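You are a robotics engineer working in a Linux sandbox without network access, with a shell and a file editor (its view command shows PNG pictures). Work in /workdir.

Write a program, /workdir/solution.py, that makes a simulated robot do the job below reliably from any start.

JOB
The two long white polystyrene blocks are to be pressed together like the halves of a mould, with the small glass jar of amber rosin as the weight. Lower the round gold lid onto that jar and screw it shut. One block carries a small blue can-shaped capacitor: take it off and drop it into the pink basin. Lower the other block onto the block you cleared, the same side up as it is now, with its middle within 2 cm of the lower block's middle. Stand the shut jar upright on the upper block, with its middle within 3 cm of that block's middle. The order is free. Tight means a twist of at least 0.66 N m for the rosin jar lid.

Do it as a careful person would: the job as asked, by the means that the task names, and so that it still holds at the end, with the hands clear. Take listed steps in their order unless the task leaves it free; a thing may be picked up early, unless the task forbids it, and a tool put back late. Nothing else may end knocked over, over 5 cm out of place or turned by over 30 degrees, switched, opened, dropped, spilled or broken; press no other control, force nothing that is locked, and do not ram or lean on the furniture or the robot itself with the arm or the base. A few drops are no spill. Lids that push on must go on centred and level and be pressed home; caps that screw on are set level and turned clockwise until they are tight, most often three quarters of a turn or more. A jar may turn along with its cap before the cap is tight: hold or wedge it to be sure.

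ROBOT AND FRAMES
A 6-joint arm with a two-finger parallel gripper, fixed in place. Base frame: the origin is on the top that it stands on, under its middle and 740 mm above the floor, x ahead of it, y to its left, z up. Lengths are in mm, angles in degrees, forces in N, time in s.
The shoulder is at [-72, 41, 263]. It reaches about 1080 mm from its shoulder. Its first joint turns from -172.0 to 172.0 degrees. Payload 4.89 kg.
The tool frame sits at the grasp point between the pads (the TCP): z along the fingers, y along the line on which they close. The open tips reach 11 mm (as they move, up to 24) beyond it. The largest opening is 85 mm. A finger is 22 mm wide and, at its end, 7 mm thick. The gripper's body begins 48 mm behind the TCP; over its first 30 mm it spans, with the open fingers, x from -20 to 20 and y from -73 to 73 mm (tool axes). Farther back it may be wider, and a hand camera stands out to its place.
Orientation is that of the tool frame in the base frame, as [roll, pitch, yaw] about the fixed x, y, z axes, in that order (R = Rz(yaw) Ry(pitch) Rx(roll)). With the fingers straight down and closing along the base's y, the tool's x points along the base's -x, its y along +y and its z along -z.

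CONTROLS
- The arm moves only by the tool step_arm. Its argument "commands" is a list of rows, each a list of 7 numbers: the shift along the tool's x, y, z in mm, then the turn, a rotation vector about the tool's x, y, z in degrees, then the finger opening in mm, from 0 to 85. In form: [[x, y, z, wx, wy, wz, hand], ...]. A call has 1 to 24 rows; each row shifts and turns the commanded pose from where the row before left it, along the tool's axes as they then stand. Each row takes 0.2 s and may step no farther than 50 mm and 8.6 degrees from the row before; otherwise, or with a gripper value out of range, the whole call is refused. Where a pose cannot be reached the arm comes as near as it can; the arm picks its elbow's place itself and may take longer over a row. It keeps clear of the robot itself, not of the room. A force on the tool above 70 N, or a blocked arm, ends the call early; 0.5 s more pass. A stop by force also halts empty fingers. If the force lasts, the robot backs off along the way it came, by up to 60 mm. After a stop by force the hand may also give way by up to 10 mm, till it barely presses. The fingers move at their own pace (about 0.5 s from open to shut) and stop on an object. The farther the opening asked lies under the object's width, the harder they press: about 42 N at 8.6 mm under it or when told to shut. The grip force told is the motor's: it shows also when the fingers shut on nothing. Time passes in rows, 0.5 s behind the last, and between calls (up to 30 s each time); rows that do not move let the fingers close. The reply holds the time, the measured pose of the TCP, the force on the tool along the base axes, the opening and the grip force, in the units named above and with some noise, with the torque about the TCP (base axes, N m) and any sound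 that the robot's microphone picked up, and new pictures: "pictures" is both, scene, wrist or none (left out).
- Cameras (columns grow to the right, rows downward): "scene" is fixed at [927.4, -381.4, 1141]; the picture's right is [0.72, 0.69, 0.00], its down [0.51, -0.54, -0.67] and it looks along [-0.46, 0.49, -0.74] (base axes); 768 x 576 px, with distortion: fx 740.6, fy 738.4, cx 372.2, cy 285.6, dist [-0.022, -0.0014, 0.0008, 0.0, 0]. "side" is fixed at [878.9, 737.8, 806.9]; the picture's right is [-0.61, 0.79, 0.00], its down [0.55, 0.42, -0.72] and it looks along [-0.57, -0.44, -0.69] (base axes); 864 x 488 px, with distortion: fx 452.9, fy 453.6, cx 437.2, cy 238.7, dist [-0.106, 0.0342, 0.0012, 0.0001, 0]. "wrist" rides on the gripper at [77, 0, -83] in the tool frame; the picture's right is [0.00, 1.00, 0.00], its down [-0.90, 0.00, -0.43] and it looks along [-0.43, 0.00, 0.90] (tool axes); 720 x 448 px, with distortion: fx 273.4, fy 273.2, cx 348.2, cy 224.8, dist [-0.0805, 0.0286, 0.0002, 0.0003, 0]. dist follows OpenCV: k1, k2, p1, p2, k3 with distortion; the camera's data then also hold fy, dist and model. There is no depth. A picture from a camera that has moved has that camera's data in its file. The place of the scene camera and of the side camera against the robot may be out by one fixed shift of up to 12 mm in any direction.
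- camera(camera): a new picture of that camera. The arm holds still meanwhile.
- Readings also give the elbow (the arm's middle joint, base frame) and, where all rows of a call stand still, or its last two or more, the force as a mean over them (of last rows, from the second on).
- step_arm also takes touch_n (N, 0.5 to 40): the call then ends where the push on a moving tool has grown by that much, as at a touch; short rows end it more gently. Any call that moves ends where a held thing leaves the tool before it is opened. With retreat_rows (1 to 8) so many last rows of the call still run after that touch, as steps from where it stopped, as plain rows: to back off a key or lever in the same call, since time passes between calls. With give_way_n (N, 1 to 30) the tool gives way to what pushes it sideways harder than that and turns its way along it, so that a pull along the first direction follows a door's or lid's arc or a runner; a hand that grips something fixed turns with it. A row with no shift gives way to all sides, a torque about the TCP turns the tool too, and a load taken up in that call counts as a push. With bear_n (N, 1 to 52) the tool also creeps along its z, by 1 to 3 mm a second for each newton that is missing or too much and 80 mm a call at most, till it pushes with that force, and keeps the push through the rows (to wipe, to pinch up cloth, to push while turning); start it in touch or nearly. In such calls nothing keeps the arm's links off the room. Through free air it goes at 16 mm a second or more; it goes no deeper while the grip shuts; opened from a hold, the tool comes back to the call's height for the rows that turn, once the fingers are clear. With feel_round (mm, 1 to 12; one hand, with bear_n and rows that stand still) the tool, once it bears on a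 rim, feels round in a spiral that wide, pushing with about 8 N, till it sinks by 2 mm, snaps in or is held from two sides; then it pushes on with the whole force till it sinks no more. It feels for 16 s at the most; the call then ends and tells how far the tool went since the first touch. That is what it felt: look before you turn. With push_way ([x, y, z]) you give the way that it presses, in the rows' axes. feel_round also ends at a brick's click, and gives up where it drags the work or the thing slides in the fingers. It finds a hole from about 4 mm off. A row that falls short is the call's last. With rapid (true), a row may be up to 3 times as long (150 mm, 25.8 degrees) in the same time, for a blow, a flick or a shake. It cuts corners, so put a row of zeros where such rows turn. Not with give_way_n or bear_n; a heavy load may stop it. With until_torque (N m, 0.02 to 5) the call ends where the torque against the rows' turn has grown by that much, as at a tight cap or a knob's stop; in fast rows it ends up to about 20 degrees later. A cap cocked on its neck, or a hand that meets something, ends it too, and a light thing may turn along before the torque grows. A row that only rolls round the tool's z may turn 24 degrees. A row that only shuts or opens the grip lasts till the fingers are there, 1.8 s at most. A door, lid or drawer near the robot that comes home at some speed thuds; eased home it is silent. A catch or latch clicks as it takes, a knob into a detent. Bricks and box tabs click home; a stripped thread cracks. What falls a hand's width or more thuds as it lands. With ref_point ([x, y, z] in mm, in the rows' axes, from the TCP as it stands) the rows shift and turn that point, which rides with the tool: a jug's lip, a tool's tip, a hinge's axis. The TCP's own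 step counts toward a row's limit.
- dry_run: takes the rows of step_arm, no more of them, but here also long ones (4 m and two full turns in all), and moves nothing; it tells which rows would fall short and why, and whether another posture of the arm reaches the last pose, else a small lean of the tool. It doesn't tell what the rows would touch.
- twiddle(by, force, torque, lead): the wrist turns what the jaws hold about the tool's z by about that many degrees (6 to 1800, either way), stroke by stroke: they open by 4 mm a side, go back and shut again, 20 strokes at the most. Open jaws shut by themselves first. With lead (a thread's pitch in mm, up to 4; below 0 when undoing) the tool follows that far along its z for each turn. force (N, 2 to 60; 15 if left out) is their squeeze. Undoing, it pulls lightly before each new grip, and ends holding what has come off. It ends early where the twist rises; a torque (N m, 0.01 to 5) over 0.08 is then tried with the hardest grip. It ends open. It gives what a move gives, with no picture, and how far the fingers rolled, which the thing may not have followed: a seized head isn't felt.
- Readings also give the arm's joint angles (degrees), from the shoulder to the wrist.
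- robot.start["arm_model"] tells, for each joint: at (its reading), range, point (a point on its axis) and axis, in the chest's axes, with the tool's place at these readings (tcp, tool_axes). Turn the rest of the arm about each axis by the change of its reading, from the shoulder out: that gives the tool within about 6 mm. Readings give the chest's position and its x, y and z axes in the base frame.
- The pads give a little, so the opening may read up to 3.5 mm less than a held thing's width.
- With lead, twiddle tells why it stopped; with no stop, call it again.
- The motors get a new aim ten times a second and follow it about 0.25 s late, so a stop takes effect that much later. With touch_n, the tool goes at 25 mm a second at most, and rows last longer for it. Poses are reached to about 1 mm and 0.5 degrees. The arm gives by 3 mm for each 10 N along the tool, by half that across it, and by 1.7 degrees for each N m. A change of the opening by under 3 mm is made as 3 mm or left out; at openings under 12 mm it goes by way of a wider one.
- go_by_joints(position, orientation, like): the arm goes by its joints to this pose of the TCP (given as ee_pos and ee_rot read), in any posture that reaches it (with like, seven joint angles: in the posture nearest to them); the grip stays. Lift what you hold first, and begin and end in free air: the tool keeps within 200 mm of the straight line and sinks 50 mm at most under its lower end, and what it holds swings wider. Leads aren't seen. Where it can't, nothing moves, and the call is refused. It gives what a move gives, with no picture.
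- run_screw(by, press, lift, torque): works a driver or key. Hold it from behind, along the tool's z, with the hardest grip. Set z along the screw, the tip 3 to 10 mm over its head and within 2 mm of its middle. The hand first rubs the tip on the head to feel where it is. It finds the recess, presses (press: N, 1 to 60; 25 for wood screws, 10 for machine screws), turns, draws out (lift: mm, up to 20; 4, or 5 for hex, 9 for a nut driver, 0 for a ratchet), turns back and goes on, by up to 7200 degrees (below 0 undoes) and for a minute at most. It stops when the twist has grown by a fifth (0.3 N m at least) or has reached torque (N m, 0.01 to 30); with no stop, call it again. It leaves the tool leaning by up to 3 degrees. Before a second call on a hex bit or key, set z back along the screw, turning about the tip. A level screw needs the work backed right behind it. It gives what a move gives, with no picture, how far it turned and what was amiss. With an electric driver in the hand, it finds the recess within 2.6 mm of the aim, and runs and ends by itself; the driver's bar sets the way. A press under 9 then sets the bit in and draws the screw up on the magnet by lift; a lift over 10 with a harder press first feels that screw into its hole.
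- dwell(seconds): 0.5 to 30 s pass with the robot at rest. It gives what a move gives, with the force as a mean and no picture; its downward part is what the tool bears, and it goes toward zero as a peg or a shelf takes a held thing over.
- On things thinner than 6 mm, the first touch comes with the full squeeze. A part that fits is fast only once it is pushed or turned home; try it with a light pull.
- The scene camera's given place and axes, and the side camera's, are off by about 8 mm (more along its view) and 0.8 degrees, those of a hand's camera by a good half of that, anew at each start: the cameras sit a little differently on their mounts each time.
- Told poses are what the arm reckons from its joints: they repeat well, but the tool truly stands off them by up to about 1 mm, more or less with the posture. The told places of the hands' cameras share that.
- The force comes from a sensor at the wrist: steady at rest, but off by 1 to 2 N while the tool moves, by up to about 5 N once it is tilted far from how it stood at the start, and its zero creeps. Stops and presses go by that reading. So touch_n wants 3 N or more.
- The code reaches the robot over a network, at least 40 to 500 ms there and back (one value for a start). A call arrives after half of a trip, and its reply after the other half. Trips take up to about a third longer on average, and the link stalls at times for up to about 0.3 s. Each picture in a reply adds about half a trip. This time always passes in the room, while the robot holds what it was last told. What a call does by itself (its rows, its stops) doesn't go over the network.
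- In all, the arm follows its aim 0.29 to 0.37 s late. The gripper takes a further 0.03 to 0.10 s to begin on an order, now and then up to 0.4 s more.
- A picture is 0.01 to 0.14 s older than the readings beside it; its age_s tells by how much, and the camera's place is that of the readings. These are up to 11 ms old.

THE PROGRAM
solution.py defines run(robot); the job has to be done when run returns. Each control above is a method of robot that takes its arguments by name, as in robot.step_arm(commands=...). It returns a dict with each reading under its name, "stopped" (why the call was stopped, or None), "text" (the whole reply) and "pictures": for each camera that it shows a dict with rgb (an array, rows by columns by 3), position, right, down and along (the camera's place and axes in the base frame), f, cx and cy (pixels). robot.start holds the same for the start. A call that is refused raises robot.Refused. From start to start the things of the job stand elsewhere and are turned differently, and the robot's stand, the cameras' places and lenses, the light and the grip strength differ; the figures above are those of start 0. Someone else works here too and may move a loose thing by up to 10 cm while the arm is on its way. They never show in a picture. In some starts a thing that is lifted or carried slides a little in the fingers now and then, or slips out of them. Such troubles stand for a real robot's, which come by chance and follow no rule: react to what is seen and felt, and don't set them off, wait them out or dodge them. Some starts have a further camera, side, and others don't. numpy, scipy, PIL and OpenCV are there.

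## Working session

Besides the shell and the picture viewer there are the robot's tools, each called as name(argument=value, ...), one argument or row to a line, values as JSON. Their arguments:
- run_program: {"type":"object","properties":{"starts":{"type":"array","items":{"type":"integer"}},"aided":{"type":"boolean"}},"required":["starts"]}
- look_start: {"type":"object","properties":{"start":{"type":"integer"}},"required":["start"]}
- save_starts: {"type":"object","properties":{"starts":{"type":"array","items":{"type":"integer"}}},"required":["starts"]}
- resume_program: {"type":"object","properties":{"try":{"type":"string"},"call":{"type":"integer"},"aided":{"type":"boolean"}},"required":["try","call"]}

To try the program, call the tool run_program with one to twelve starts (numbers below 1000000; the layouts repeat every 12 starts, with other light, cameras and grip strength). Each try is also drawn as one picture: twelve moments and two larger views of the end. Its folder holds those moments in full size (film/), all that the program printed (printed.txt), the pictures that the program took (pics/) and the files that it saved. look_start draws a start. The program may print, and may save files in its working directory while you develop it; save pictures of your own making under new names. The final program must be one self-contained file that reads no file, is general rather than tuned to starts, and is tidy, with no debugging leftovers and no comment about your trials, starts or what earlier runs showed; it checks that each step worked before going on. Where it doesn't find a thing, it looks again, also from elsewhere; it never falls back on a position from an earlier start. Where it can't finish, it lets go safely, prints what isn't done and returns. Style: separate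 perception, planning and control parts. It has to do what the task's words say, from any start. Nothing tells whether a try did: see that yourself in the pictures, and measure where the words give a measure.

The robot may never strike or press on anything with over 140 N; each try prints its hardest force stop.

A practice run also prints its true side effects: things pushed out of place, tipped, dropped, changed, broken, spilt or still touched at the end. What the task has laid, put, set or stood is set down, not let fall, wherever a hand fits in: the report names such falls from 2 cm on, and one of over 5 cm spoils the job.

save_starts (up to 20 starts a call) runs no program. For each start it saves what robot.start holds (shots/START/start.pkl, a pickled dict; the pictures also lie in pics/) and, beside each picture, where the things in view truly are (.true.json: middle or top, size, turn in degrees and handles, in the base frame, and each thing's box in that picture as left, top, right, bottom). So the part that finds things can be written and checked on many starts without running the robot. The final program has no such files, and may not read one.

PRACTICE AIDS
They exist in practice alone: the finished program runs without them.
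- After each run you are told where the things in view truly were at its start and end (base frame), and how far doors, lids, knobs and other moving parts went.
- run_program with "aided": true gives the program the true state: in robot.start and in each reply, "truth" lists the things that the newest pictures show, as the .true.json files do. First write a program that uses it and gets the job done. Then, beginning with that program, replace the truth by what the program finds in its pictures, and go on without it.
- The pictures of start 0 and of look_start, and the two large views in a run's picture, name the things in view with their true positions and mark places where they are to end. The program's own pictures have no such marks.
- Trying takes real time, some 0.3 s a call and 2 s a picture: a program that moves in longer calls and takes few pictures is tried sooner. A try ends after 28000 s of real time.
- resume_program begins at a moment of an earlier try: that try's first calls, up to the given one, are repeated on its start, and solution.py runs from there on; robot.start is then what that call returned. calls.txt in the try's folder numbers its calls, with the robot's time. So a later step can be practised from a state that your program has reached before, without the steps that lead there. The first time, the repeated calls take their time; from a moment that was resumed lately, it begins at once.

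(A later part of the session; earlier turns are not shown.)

```bash
cd /workdir && python tmp/sum.py 042 | sed -E 's/cal [0-9.]+ \| //' | cut -c1-620
```

```text
156: FAULT ['capacitor', 'move', 2] | @29 Clear_block: a move was cut short (the held thing left the tool (INJECTED)) | litter 3828.0 4100.0 | lid on [-0.2 -0.3 -0.2] | run down 86 -1.5 | tw 66/0.34 67/0.43 66/0.25 65/0.28 OK0.69 | stack 2.1 | end 0.8 180.0 1.7 | @148 The job is done.
157: FAULT ['capacitor', 'move', 5] | THUD@31 | @31 Clear_block: a move was cut short (the held thing left the tool (INJECTED)) | litter 3768.0 3824.0 | @51 Clear_block: the capacitor is not to be seen in the basin | @55 Clear_block: there is no room to grip the capacitor | @57 Clear_block: there is no room to grip the capacitor | @59 Clear_block: there is no room to grip the capacitor | @61 Clear_block: there is no room to grip the capacitor | lid on [ 0.7 -0.7 5.3] | feel:ok | lid on [-1. -0.1 -0.1] | run down 99 -1.3 | tw 66/0.71 67/0.68 fold OK0.72 | @134 Not done: dropping the capacitor into the basin; stack
158: FAULT ['capacitor', 'move', 4] | @36 Clear_block: a move was cut short (the held thing left the tool (INJECTED)) | litter 3684.0 3900.0 | @62 Shut_jar: the fingers did not get round the jar | lid on [0.5 0.6 4.9] | feel:ok | lid on [-1.7 -0.3 -2. ] | run down 88 -3.1 | tw 66/0.32 68/0.37 OK0.72 | stack 0.5 | end 0.7 180.0 0.5 | @168 The job is done.
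159: FAULT ['capacitor', 'move', 3] | @33 Clear_block: a move was cut short (the held thing left the tool (INJECTED)) | litter 3780.0 4064.0 | lid on [0.7 0.3 5.4] | feel: | lid on [0.2 0.8 0.1] | run down 101 -1.0 | tw 64/0.59 66/0.37 OK0.72 | stack 1.9 | end 1.1 180.0 1.4 | @132 The job is done.
160: litter 3776.0 4064.0 | FAULT ['lid', 'move', 3] | @46 Shut_jar: a move was cut short (the held thing left the tool (INJECTED)) | lid on [-0.3 0.3 5.5] | feel: | lid on [ 0.3 -0.4 -0.4] | run down 85 -1.7 | tw OK0.72 | stack 0.9 | @110 Weigh_down: a move was cut short (stopped in row 5: the held thing left the tool; the commanded pose is  | end 0.5 180.0 1.0 | @131 The job is done.
161: litter 3700.0 3992.0 | FAULT ['lid', 'move', 5] | @61 Shut_jar: a move was cut short (the held thing left the tool (INJECTED)) | lid on [-0.2 0.1 5.5] | feel:ok | lid on [ 0.9 -0.8 -0.4] | run down 89 -1.6 | tw OK0.72 | stack 1.3 | end 1.3 180.0 3.0 | @128 The job is done.
162: litter 3756.0 4032.0 | FAULT ['lid', 'feel_down', 0] | @53 Shut_jar: the lid slipped out of the fingers | @67 Tighten: the lid does not sit level on the jar | tw X 65/0.61 64/0.65 OK0.72 | stack 1.2 | end 1.3 180.0 1.3 | @129 The job is done.
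163: litter 3592.0 3912.0 | lid on [ 0.5 -0.9 5.4] | feel:ok | lid on [-2.5 -0.9 -0.3] | run down 98 -1.3 | tw 67/0.38 66/0.68 OK0.72 | FAULT ['upper block', 'move', 3] | @115 Stack_blocks: a move was cut short (the held thing left the tool (INJECTED)) | @143 Stack_blocks: the upper block is nowhere to be seen | @168 Stack_blocks: the upper block is nowhere to be seen | @193 Stack_blocks: the upper block is nowhere to be seen | @218 Stack_blocks: the upper block is nowhere to be seen | @245 Stack_blocks: the upper block is nowhere to be seen | @245 Not done: stacking the blocks; standing the jar on the blocks.
164: litter 3812.0 4156.0 | lid on [0.3 0.3 5.6] | feel:ok | lid on [-2.2 2.3 0.3] | run down 85 -1.0 | tw 67/0.68 67/0.71 OK0.72 | FAULT ['upper block', 'move', 5] | THUD@118 | @118 Stack_blocks: a move was cut short (the held thing left the tool (INJECTED)) | @146 Stack_blocks: the upper block is nowhere to be seen | @171 Stack_blocks: the upper block is nowhere to be seen | @215 Stack_blocks: the upper block is nowhere to be seen | @240 Stack_blocks: the upper block is nowhere to be seen | @265 Stack_blocks: the upper block is nowhere to be seen | @265 Not done: stacking the blocks; standing the jar on the blo
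165: litter 3768.0 4096.0 | lid on [ 0.2 0.1 -0.2] | run down 84 -1.4 | tw 65/0.63 OK0.72 | FAULT ['upper block', 'feel_down', 0] | @90 Stack_blocks: the upper block slipped out of the fingers | stack 1.5 | end 0.6 180.0 1.6 | @130 The job is done.
166: FAULT ['capacitor', 'move', 6] | @38 Clear_block: a move was cut short (the held thing left the tool (INJECTED)) | @44 Clear_block: there is no room to grip the capacitor | @46 Clear_block: there is no room to grip the capacitor | @48 Clear_block: there is no room to grip the capacitor | @50 Clear_block: there is no room to grip the capacitor | @52 Clear_block: there is no room to grip the capacitor | lid on [ 0.1 -0.8 0.2] | run down 98 -0.9 | tw OK0.72 | @93 Not done: dropping the capacitor into the basin; stacking the blocks; standing the jar on the blocks.
167: litter 3732.0 4052.0 | FAULT ['lid', 'move', 6] | THUD@65 | @65 Shut_jar: a move was cut short (the held thing left the tool (INJECTED)) | lid on [0.2 0.4 4.9] | feel: | lid on [ 0.5 -0.2 -1.6] | run down 87 -2.2 | tw 66/0.69 OK0.72 | stack 1.3 | end 0.0 180.0 1.2 | @143 The job is done.
```

```bash
cd /workdir; ls; wc -l src/*.py
```

```text
build.sh
exp.sh
pics
runs
shots
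solution.py
src
start0
tmp
  201 src/0_head.py
  418 src/1_perception.py
  250 src/2_planning.py
  163 src/3_control.py
  459 src/4_job.py
  100 src/dev_trace.py
 1591 total
```

```bash
cd /workdir; cat src/0_head.py src/1_perception.py
```

```text
"""Clear one foam block, stack the other on it and weigh them down with the shut rosin jar.

Lengths are in mm, angles in degrees, forces in N and torques in N m, all in the base frame.
The parts, in order: geometry, perception, planning, control and the job itself.
"""
import itertools
import math
from dataclasses import dataclass, replace

import cv2
import numpy as np
from scipy.linalg import eigh
from scipy.optimize import least_squares
from scipy.spatial.transform import Rotation


class Setback(Exception):
    """A step did not go as planned; it may be tried again after a fresh look."""


# ======================================================================================
# Geometry
# ======================================================================================

def wrap(angle, period=360.0):
    return (angle + period / 2) % period - period / 2


def direction(angle):
    return np.array([math.cos(math.radians(angle)), math.sin(math.radians(angle))])


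def bearing(vector):
    return math.degrees(math.atan2(vector[1], vector[0]))


def turned(vector, angle):
    return vector[0] * direction(angle) + vector[1] * direction(angle + 90)


def distance(a, b):
    return np.linalg.norm(np.asarray(a) - b, axis=-1)


def at_height(xy, z):
    xy = np.asarray(xy, float)
    return np.concatenate([xy, np.full(xy.shape[:-1] + (1,), z)], axis=-1)


def grid(centre, span, cell):
    """Level square grid round centre; the first index runs along x, the second along y."""
    steps = np.arange(-round(span / cell), round(span / cell) + 1) * float(cell)
    return centre + np.stack(np.meshgrid(steps, steps, indexing="ij"), axis=-1)


def circle(radius, count=48):
    return radius * np.array([direction(a) for a in np.arange(count) * 360 / count])


def lattice(xs, ys, zs):
    return np.stack(np.meshgrid(xs, ys, zs), axis=-1).reshape(-1, 3).astype(float)


@dataclass(frozen=True)
class Solid:
    """A box that is grown by radius across its z; with no length and width, it is a drum."""
    centre: np.ndarray
    axes: np.ndarray
    half: np.ndarray
    radius: float = 0.0

    def gap(self, points):
        beyond = np.maximum(np.abs((points - self.centre) @ self.axes) - self.half, 0)
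        across = np.maximum(np.hypot(beyond[..., 0], beyond[..., 1]) - self.radius, 0)
        return np.hypot(across, beyond[..., 2])

    def hides(self, points, eye, margin=3.0):
        """Which of the points lie behind this solid's bounding box, seen from eye."""
        half = self.half + [self.radius, self.radius, 0] + margin
        start = (eye - self.centre) @ self.axes
        rays = (points - eye) @ self.axes + 1e-9
        crossings = np.sort([(-half - start) / rays, (half - start) / rays], axis=0)
        enters, leaves = crossings[0].max(axis=-1), crossings[1].min(axis=-1)
        return (enters < leaves) & (enters < 1) & (leaves > 0)

    def samples(self, apart=14.0):
        """Points spread through the solid, out to its edges."""
        spans = [np.linspace(-h, h, math.ceil(2 * h / apart) + 1) for h in self.half]
        points = lattice(*spans)
        if self.radius:
            points = (points[:, None] + at_height(circle(self.radius, 12), 0)).reshape(-1, 3)
        return points @ self.axes.T + self.centre


@dataclass(frozen=True)
class Kind:
    """The size of a kind of thing: half its length and width, or its radius, and its height."""
    half_length: float
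    half_width: float
    radius: float
    height: float

    @property
    def width(self):
        return 2 * (self.half_width + self.radius)


BLOCK = Kind(130.0, 30.0, 0.0, 90.0)
CAN = Kind(0.0, 0.0, 12.5, 36.0)
LYING_CAN = Kind(18.0, 12.5, 0.0, 25.0)
JAR = Kind(0.0, 0.0, 32.0, 41.0)
LID = Kind(0.0, 0.0, 28.5, 9.0)
SHUT_JAR = Kind(0.0, 0.0, 32.0, 43.5)
BASIN = Kind(0.0, 0.0, 144.0, 103.0)
BLOCK_BEVEL = 3.5
MOUTH_RADIUS, ROSIN_RADIUS, ROSIN_HEIGHT = 21.8, 23.4, 22.0


@dataclass(frozen=True)
class Thing:
    """A thing in its place: its middle, the height of its underside and its long direction."""
    kind: Kind
    xy: np.ndarray
    z: float = 0.0
    yaw: float = 0.0

    @property
    def top(self):
        return self.z + self.kind.height

    @property
    def axes(self):
        c, s = direction(self.yaw)
        return np.array([[c, -s, 0], [s, c, 0], [0, 0, 1]])

    @property
    def solid(self):
        kind = self.kind
        half = np.array([kind.half_length, kind.half_width, kind.height / 2])
        return Solid(at_height(self.xy, self.z + half[2]), self.axes, half, kind.radius)

    def gap(self, xy):
        """Level distance of points from the thing's footprint."""
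        return self.solid.gap(at_height(xy, self.top))

    def to_base(self, points):
        return points @ self.axes.T + at_height(self.xy, self.z)

    def to_local(self, points):
        return (points - at_height(self.xy, self.z)) @ self.axes

    def close_to(self, other):
        return (self.kind is other.kind and self.z == other.z and distance(self.xy, other.xy) < 10
                and abs(wrap(self.yaw - other.yaw, 180)) < 8)

    def nudged(self, change):
        return replace(self, xy=self.xy + change[:2], yaw=self.yaw + change[2])


@dataclass(frozen=True)
class Pose:
    """The tool with its fingers down: its camera points to heading, its tips swing there by lean."""
    xy: np.ndarray
    z: float
    heading: float
    lean: float = 0.0

    @property
    def point(self):
        return at_height(self.xy, self.z)

    @property
    def axes(self):
        return Rotation.from_euler("ZXY", [self.heading, 180, self.lean], degrees=True).as_matrix()

    def raised(self, lift):
        return replace(self, z=self.z + lift)

    def camera_over(self):
        """The pose that has the hand's camera where this one has its fingers."""
        return replace(self, xy=self.xy - CAMERA_AHEAD * direction(self.heading))


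PAD_HALF_WIDTH, CAMERA_AHEAD = 11.0, 77.0


def tip_reach(opening):
    """How far the fingertips reach beyond the TCP; they swing on links as they open."""
    return math.sqrt(57.0 ** 2 - (opening / 2 - 6) ** 2) - 32.8


def hand_solids(pose, opening):
    """The pads, the fingers' knees, the knuckles, the body and, last, the camera."""
    tip, axes = tip_reach(opening), pose.axes
    parts = [((0, side * (opening / 2 + 4), tip - 19), (PAD_HALF_WIDTH, 4, 19)) for side in (-1, 1)]
    parts += [((0, side * (opening / 2 + 12), tip - 50), (14, 14, 12)) for side in (-1, 1)]
    parts += [((0, 0, -63), (20, 73, 15)), ((-7, 0, -130), (47, 40, 50)),
              ((73, 0, -98), (33, 24, 22))]
    return [Solid(pose.point + axes @ centre, axes, np.array(half, float)) for centre, half in parts]


# ======================================================================================
# Perception
# ======================================================================================

class View:
    """A picture with its camera, and the colour measures that tell the things apart."""

    def __init__(self, picture, mount=np.zeros(6), screens=()):
        self.picture = picture
        self.screens = list(screens)            # solids known to stand in the way
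        self.remount(mount)
        smooth = cv2.GaussianBlur(np.asarray(picture["rgb"], np.float32), (0, 0), 0.8)
        red, green, blue = cv2.split(np.log(smooth + 4))
        self.blue = blue                        # high on white foam
        self.navy = blue - 2 * red              # high on the capacitor
        self.warmth = red - blue                # high on rosin and gold, low on glass
        self.pink = red - 2 * green + blue      # high on the basin, low on wood

    def remount(self, mount):
        """Correct the told camera pose by a shift and a turn in the camera's own axes."""
        told = np.column_stack([self.picture[axis] for axis in ("right", "down", "along")])
        self.origin = self.picture["position"] + told @ mount[:3]
        self.axes = told @ Rotation.from_rotvec(mount[3:], degrees=True).as_matrix()

    def flatten(self, points):
        """Points on the undistorted picture plane, and their depths."""
        local = (points - self.origin) @ self.axes
        depth = np.maximum(local[..., 2:], 1.0)
        return local[..., :2] / depth, depth[..., 0]

    def project(self, points):
        flat, _ = self.flatten(points)
        x, y = flat[..., 0], flat[..., 1]
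        k1, k2, p1, p2, k3 = self.picture.get("dist", (0.0,) * 5)
        r2 = np.minimum(x * x + y * y, 3.5)
        gain = 1 + r2 * (k1 + r2 * (k2 + r2 * k3))
        u = x * gain + 2 * p1 * x * y + p2 * (r2 + 2 * x * x)
        v = y * gain + 2 * p2 * x * y + p1 * (r2 + 2 * y * y)
        fx, fy = self.picture["f"], self.picture.get("fy", self.picture["f"])
        return np.stack([fx * u + self.picture["cx"], fy * v + self.picture["cy"]], axis=-1)

    def scale(self, points):
        """Pixels to the millimetre at these points."""
        return self.picture["f"] / self.flatten(points)[1]

    def level(self, channel, xy, z):
        """A colour measure on a level grid at height z."""
        return read(channel, self.project(at_height(xy, z)))


def read(channel, pixels):
    """Values at a 2-D array of pixels; NaN outside the picture."""
    pixels = np.clip(pixels, -9, 9999).astype(np.float32)
    return cv2.remap(channel, pixels, None, cv2.INTER_LINEAR, borderValue=math.nan)


def shifted(image, offset):
    """The image as read at an offset (rows, columns) from each cell."""
    move = np.float32([[1, 0, -offset[1]], [0, 1, -offset[0]]])
    return cv2.warpAffine(image, move, image.shape[::-1], borderValue=math.nan)


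def peaks(score, apart, count=4):
    """Indices of the highest positive values of a grid, at least apart cells from each other."""
    score = np.nan_to_num(score).astype(np.float32)
    for _ in range(count):
        row, column = np.unravel_index(np.argmax(score), score.shape)
        if score[row, column] <= 0:
            return
        yield row, column
        cv2.circle(score, (int(column), int(row)), int(apart), 0.0, -1)


# ---- rough places --------------------------------------------------------------------

def block_guesses(view, centre, span, z, cell=5.0):
    """Scored places where a pale, plain top has a block's dark edge all round it."""
    half = np.array([BLOCK.half_length, BLOCK.half_width])
    rough = np.abs(view.blue - cv2.GaussianBlur(view.blue, (0, 0), 2.0))
    foam = np.clip((0.75 - view.warmth) / 0.2, 0, 1) * np.clip((0.06 - rough) / 0.04, 0, 1)
    cells = grid(centre, span + half[0] + 15, cell)
    planes = [view.level(view.blue, cells, z), view.level(view.blue, cells, z + BLOCK.height),
              view.level(foam, cells, z + BLOCK.height)]
    size, middle = cells.shape[:2], (len(cells) - 1) / 2
    steps = (np.arange(len(cells)) - middle) * cell
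    length, width = (2 * int(h / cell) - 1 for h in half)
    best, best_yaw = np.zeros(size, np.float32), np.zeros(size)
    for yaw in range(0, 180, 4):
        turn = cv2.getRotationMatrix2D((middle, middle), -yaw, 1.0)
        foot, top, pale = (cv2.warpAffine(p, turn, size, borderValue=math.nan) for p in planes)
        eye = np.array([direction(yaw), direction(yaw + 90)]) @ (view.origin[:2] - centre)
        score = np.zeros(size, np.float32)
        for axis, strip, weight in ((0, (width, 1), 0.15), (1, (1, length), 0.35)):
            for sign in (-1, 1):
                inner, outer = (sign * np.eye(2)[axis] * (half[axis] + d) / cell for d in (-7, 7))
                falls = [np.nan_to_num(shifted(p, inner) - shifted(p, outer)) for p in (foot, top)]
                face_seen = np.expand_dims(sign * (eye[axis] - steps) > half[axis], 1 - axis)
                score += weight * cv2.blur(np.clip(np.where(face_seen, *falls) * 2, -0.5, 1), strip)
        score *= cv2.blur(np.nan_to_num(pale), (width - 2, length - 2))
        score = cv2.warpAffine(score, turn, size, flags=cv2.INTER_LINEAR | cv2.WARP_INVERSE_MAP)
        best_yaw[score > best] = yaw
        best = np.maximum(best, score)
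    best[distance(cells, centre) > span] = 0
    return [(float(best[i]), Thing(BLOCK, cells[i], z, best_yaw[i]))
            for i in peaks(best, 0.9 * BLOCK.width / cell)]


def guesses(view, kind, centre, span, z=0.0):
    """Scored rough places for a kind of thing that stands at height z within span of centre."""
    if kind is BLOCK:
        return block_guesses(view, centre, span, z)
    channel, height, inner, outer, contrast = {
        CAN: (view.navy, CAN.height - 8, 9, 21, 0.6),
        LYING_CAN: (view.navy, CAN.radius, 8, 27, 0.6),
        JAR: (view.warmth, 31.0, 9, 26, 0.9),
        LID: (view.warmth, LID.height, 22, 34, 0.3),
        SHUT_JAR: (view.warmth, SHUT_JAR.height, 22, 34, 0.3),
        BASIN: (view.pink, BASIN.height, 122, 165, 0.25),
    }[kind]
    cell = outer / 14
    cells = grid(centre, span + outer, cell)
    image = cv2.GaussianBlur(view.level(channel, cells, z + height), (5, 5), 1.0)
    score = np.zeros_like(image)
    for way in circle(1 / cell, 16):
        fall = np.nan_to_num(shifted(image, way * inner) - shifted(image, way * outer))
        score += np.clip(fall / contrast, -1, 1) / 16
    score[distance(cells, centre) > span] = 0
    yaws = range(0, 180, 30) if kind.half_length else [0]
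    return [(float(score[i]), Thing(kind, cells[i], z, yaw))
            for i in peaks(score, outer / cell) for yaw in yaws]


# ---- exact places --------------------------------------------------------------------

def silhouette(view, points, count):
    """Points along the outline of a convex body; each row ends with its normal in the picture."""
    flat, _ = view.flatten(points)
    order = cv2.convexHull(flat.astype(np.float32), returnPoints=False).ravel()
    order = np.append(order, order[0])
    run = np.concatenate([[0], np.cumsum(distance(flat[order[1:]], flat[order[:-1]]))])
    marks = (np.arange(count) + 0.5) / count * run[-1]
    side = np.searchsorted(run, marks) - 1
    edge = points[order[side + 1]] - points[order[side]]
    samples = points[order[side]] + edge * ((marks - run[side]) / np.diff(run)[side])[:, None]
    tangent = view.project(samples + 1e-3 * edge) - view.project(samples)
    normals = np.column_stack([tangent[:, 1], -tangent[:, 0]])
    return np.hstack([samples, normals / (distance(normals, 0)[:, None] + 1e-12)])


def rosin_outline(view, jar):
    """The rosin shows clearly only through the mouth, as the overlap of two discs."""
    discs = (ROSIN_RADIUS, ROSIN_HEIGHT), (MOUTH_RADIUS, JAR.height)
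    parts = []
    for (radius, z), (other_radius, other_z) in (discs, discs[::-1]):
        rim = silhouette(view, jar.to_base(at_height(circle(radius), z)), 64)
        rays = rim[:, :3] - view.origin
        crossing = view.origin + rays * ((jar.z + other_z - view.origin[2]) / rays[:, 2:])
        parts.append(rim[distance(crossing[:, :2], jar.xy) < other_radius])
    return np.vstack(parts) if sum(map(len, parts)) else rim


def expected_edges(view, thing):
    """A thing's outline, the measure that falls across it, the least fall and the outline's growth."""
    kind = thing.kind
    if kind is JAR:
        return rosin_outline(view, thing), view.warmth, 0.15, 0.0
    if kind is BLOCK:
        x, y = kind.half_length - BLOCK_BEVEL, kind.half_width - BLOCK_BEVEL
        body = lattice((-x, x), (-y, y), (BLOCK_BEVEL, kind.height - BLOCK_BEVEL))
        return silhouette(view, thing.to_base(body), 160), np.exp(view.blue / 2), 0.6, BLOCK_BEVEL - 0.3
    if kind is BASIN:
        body, look = at_height(circle(kind.radius), kind.height), (view.pink, 0.04, 0.8)
    elif kind in (LID, SHUT_JAR):
        body, look = at_height(circle(LID.radius), kind.height), (view.warmth, 0.04, -1.0)
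    else:
        body = np.vstack([at_height(circle(CAN.radius), z) for z in (0, CAN.height)])
        if kind is LYING_CAN:
            body = body[:, ::-1] + [-CAN.height / 2, 0, CAN.radius]
        look = view.navy, 0.1, -0.8
    return silhouette(view, thing.to_base(body), 64), *look


class Edges:
    """The edges that a view shows within reach pixels of a thing's expected outline."""

    def __init__(self, view, thing, reach, screens):
        outline, channel, least, self.growth = expected_edges(view, thing)
        points, self.normals = outline[:, :3], outline[:, 3:]
        start = view.project(points) + self.normals * (self.growth * view.scale(points))[:, None]
        steps = np.arange(-reach - 1.5, reach + 1.6, 0.5)
        profile = read(channel, start[:, None] + steps[:, None] * self.normals[:, None])
        fall = profile[:, :-4] - profile[:, 4:]
        if thing.kind is BLOCK and thing.z > 0:     # up there it may be dimmer than the bench
            fall = 2 * np.abs(fall)
        self.in_sight = np.isfinite(fall[:, fall.shape[1] // 2])
        for screen in view.screens + list(screens):
            self.in_sight &= ~screen.hides(points, view.origin)
        best = 1 + np.argmax(np.nan_to_num(fall[:, 1:-1]), axis=1)
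        before, peak, after = (fall[np.arange(len(fall)), best + k] for k in (-1, 0, 1))
        self.found = self.in_sight & (peak > least) & (peak >= before) & (peak >= after)
        offset = steps[best + 2] + (after - before) / np.maximum(2 * peak - before - after, 1e-6) / 4
        self.pixels = (start + offset[:, None] * self.normals)[self.found]
        self.view, self.local = view, thing.to_local(points)[self.found]

    def misfit(self, thing):
        """How many pixels the outline lies outside each edge, with the thing so placed."""
        points = thing.to_base(self.local)
        gap = np.sum((self.view.project(points) - self.pixels) * self.normals[self.found], axis=1)
        return gap + self.growth * self.view.scale(points)

    def weakest_share(self, part, whole):
        """The share that one set of outline points has of another, in the direction worst off."""
        part, whole = (self.normals[chosen].T @ self.normals[chosen] for chosen in (part, whole))
        return eigh(part, whole + 0.1 * np.eye(2), eigvals_only=True)[0]


@dataclass(frozen=True)
class Sighting:
    thing: Thing
    in_sight: float         # share of the outline that the view could show
    support: float = 0.0    # share of that which has an edge right on it

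    @property
    def sure(self):
        return self.in_sight > 0.22 and self.support > (0.65 if self.in_sight > 0.35 else 0.85)


def fit(view, thing, slack, screens=()):
    """Pull a thing whose place is right to within slack mm onto the edges in a view.

    Blur makes things look a little larger or smaller, so a common offset of all edges is
    fitted too; a large one means that this is something else.
    """
    scale = float(view.scale(at_height(thing.xy, thing.top)))
    if scale > 5 or distance(thing.xy, view.origin[:2]) > 1.4 * (view.origin[2] - thing.top):
        return Sighting(thing, 0.0)
    wide = max(3.0, slack * scale)
    weights = [0.05, 0.05, 0.05 if thing.kind.half_length else 10.0, 1.0]
    leeway = 1.0 + scale * (3.0 if thing.kind is BASIN else 0.4)
    for reach in (wide, max(3.0, wide / 2), leeway + 1.5, leeway + 1.0):
        edges = Edges(view, thing, reach, screens)
        in_sight = edges.weakest_share(edges.in_sight, slice(None))
        if edges.found.sum() < 14:
            return Sighting(thing, in_sight)
        solved = least_squares(
            lambda p: np.append(edges.misfit(thing.nudged(p)) + p[3], p * weights),
            np.zeros(4), bounds=(-slack, slack), loss="cauchy", f_scale=reach / 4, max_nfev=20)
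        thing = thing.nudged(solved.x)
    close = edges.found.copy()
    close[edges.found] = (np.abs(solved.fun[:-4]) < leeway) & (abs(solved.x[3]) < leeway)
    support = min(close.sum() / edges.in_sight.sum(), 2 * edges.weakest_share(close, edges.in_sight))
    return Sighting(thing, in_sight, support)


def calibrate(views, things):
    """The hand camera's true seat on its mount, from views of the same things from all sides.

    Returns the correction and the share of the edges that agree with it; that share is low
    if something was moved between the views.
    """
    traced = []
    for index, thing in enumerate(things):
        others = [other.solid for other in things if other is not thing]
        for view in views:
            seen = fit(view, thing, 14, others)
            if seen.sure and seen.in_sight > 0.7:
                traced.append((index, Edges(view, seen.thing, 2.5, others)))
    if len({id(edges.view) for _, edges in traced}) < len(views):
        return np.zeros(6), 0.0

    def misfit(p):
        for view in views:
            view.remount(p[:6])
        own = p[6:].reshape(-1, 4)
        gaps = [edges.misfit(things[i].nudged(own[i])) + own[i, 3] for i, edges in traced]
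        return np.concatenate(gaps + [p[:6] / [10, 10, 10, 1, 1, 1], p[6:] / 100])

    start = least_squares(misfit, np.zeros(6 + 4 * len(things)), method="lm").x
    solved = least_squares(misfit, start, loss="cauchy", f_scale=0.5)
    return solved.x[:6], float(np.mean(np.abs(misfit(solved.x)) < 1))


# ---- what is known of the bench ------------------------------------------------------

class BareMap:
    """Where the bench top has been seen as bare wood, so that nothing stands there."""
    CELL = 4.0

    def __init__(self, centre):
        self.cells = grid(centre, 600, self.CELL)
        self.bare = np.zeros(self.cells.shape[:2], bool)

    def add(self, view, things):
        """The wood's colour is taken from right round the things, as this view shows it."""
        gaps = np.min([thing.gap(self.cells) for thing in things], axis=0)
        steep = distance(self.cells, view.origin[:2]) < 1.1 * view.origin[2]
        colours = [cv2.GaussianBlur(view.level(channel, self.cells, 0.0), (5, 5), 1.0)
                   for channel in (view.warmth, view.pink, view.blue + view.warmth)]
        sample = steep & (gaps > 10) & (gaps < 80) & (colours[0] > 0.6)
        if sample.sum() > 400:
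            warmer, pinker, brighter = (colour - np.median(colour[sample]) for colour in colours)
            self.bare |= (steep & (warmer > -0.2) & (warmer < 0.35) & (np.abs(pinker) < 0.1)
                          & (brighter > -0.3 - 4 * np.clip(warmer, 0, 0.12)))

    def room(self, things):
        """How far each cell is from anything but bare wood, the given things and their shadows."""
        gaps = np.min([thing.gap(self.cells) for thing in things], axis=0)
        free = (self.bare | (gaps < 6)).astype(np.uint8)
        free = cv2.morphologyEx(free, cv2.MORPH_CLOSE, np.ones((3, 3), np.uint8))
        _, patches = cv2.connectedComponents(1 - free)
        free[~np.isin(patches, patches[gaps > 40])] = 1
        return self.CELL * cv2.distanceTransform(free, cv2.DIST_L2, 5)

    def lookup(self, values, xy):
        index = np.round((xy - self.cells[0, 0]) / self.CELL).astype(int).clip(0, len(values) - 1)
        return values[index[..., 0], index[..., 1]]


class Scene:
    """The things of the job as last seen, by name."""

    def __init__(self):
        self.things = {}
        self.mount = np.zeros(6)
        self.bare = None

    def others(self, *names):
        return [thing for name, thing in self.things.items() if name not in names]

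    def blocks(self, *but):
        return [thing for thing in self.others(*but) if thing.kind is BLOCK]

    def screens(self, name, kind):
        """The other things as they may stand in the way; the basin is open at the top.

        A block on a block shows no edge at their joint, so that counts as hidden.
        """
        return [replace(thing, z=thing.z + 3 * (thing.kind is kind is BLOCK)).solid
                for thing in self.others(name, "basin")]

    def can_stand(self, name, thing):
        """Whether a thing could be there: on the bench or on a block, and in no other thing."""
        carried = any(abs(block.top - thing.z) < 1 and block.gap(thing.xy) < 5
                      for block in self.blocks(name))
        return (thing.z == 0 or carried and thing.kind is not BASIN) and not any(
            other.z < thing.top and thing.z < other.top
            and other.gap(thing.xy) < 0.6 * thing.kind.width / 2
            for other in self.others(name, "basin"))

    def seek(self, views, name, kinds, centre, span):
        """Note the place on which the views agree best, for a thing of any of these kinds."""
        levels = {0.0} | {block.top for block in self.blocks(name)}
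        found = []
        for view, kind, z in itertools.product(views, kinds, levels):
            least, slack = (0.35, 16) if kind in (BLOCK, BASIN) else (0.55, 10)
            for score, rough in guesses(view, kind, centre, span, z):
                if score > least and self.can_stand(name, rough):
                    seen = fit(view, rough, slack, self.screens(name, kind))
                    if seen.sure and self.can_stand(name, seen.thing):
                        found.append((score + 2 * seen.support, view, seen.thing))

        def agreement(entry):
            return sum(max((merit for merit, source, thing in found
                            if source is view and distance(thing.xy, entry[2].xy) < 12), default=0)
                       for view in views) + entry[0]

        if found:
            self.things[name] = max(found, key=agreement)[2]
        return bool(found)

    def follow(self, view):
        """Check each known thing against a view, and find it again if it has been moved.

        Returns the names of the things that were seen.
        """
        seen, missed = set(), []
        for name, thing in self.things.items():
            sighting = fit(view, thing, 8, self.screens(name, thing.kind))
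            if sighting.sure:
                self.things[name] = sighting.thing
                seen.add(name)
            elif sighting.in_sight > 0.6:
                missed.append(name)
        for name in missed:
            thing = self.things[name]
            if self.seek([view], name, [thing.kind], thing.xy, 130):
                seen.add(name)
        if self.bare is not None:
            self.bare.add(view, self.others("basin"))
        return seen


def leads(pictures, kind):
    """Rough places of a kind of thing in uncalibrated pictures, the likeliest first."""
    scored = [guess for picture in pictures
              for guess in guesses(View(picture), kind, np.zeros(2), 1100)]
    ranked = sorted(scored, key=lambda guess: -guess[0] - 0.3 * sum(
        score for score, other in scored if distance(other.xy, guess[1].xy) < 50))
    chosen = []
    for _, thing in ranked:
        if all(distance(thing.xy, other.xy) > 150 for other in chosen):
            chosen.append(thing)
    return chosen


def basin_contents(view, basin):
    """The area that things cover in the basin, and the way from its middle to a clear spot."""
    cell = 2.0
    cells = grid(basin.xy, 90, cell)
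    offset = distance(cells, basin.xy)
    pink = np.nan_to_num(view.level(view.pink, cells, 10.0))
    clear = pink > np.median(pink) - 0.17
    room = cell * cv2.distanceTransform(clear.astype(np.uint8), cv2.DIST_L2, 5)
    merit = np.where(offset < 36, np.minimum(room, 35) - 0.2 * offset, -np.inf)
    spot = cells[np.unravel_index(np.argmax(merit), merit.shape)]
    return cell ** 2 * np.sum(~clear & (offset < 90)), spot - basin.xy
```

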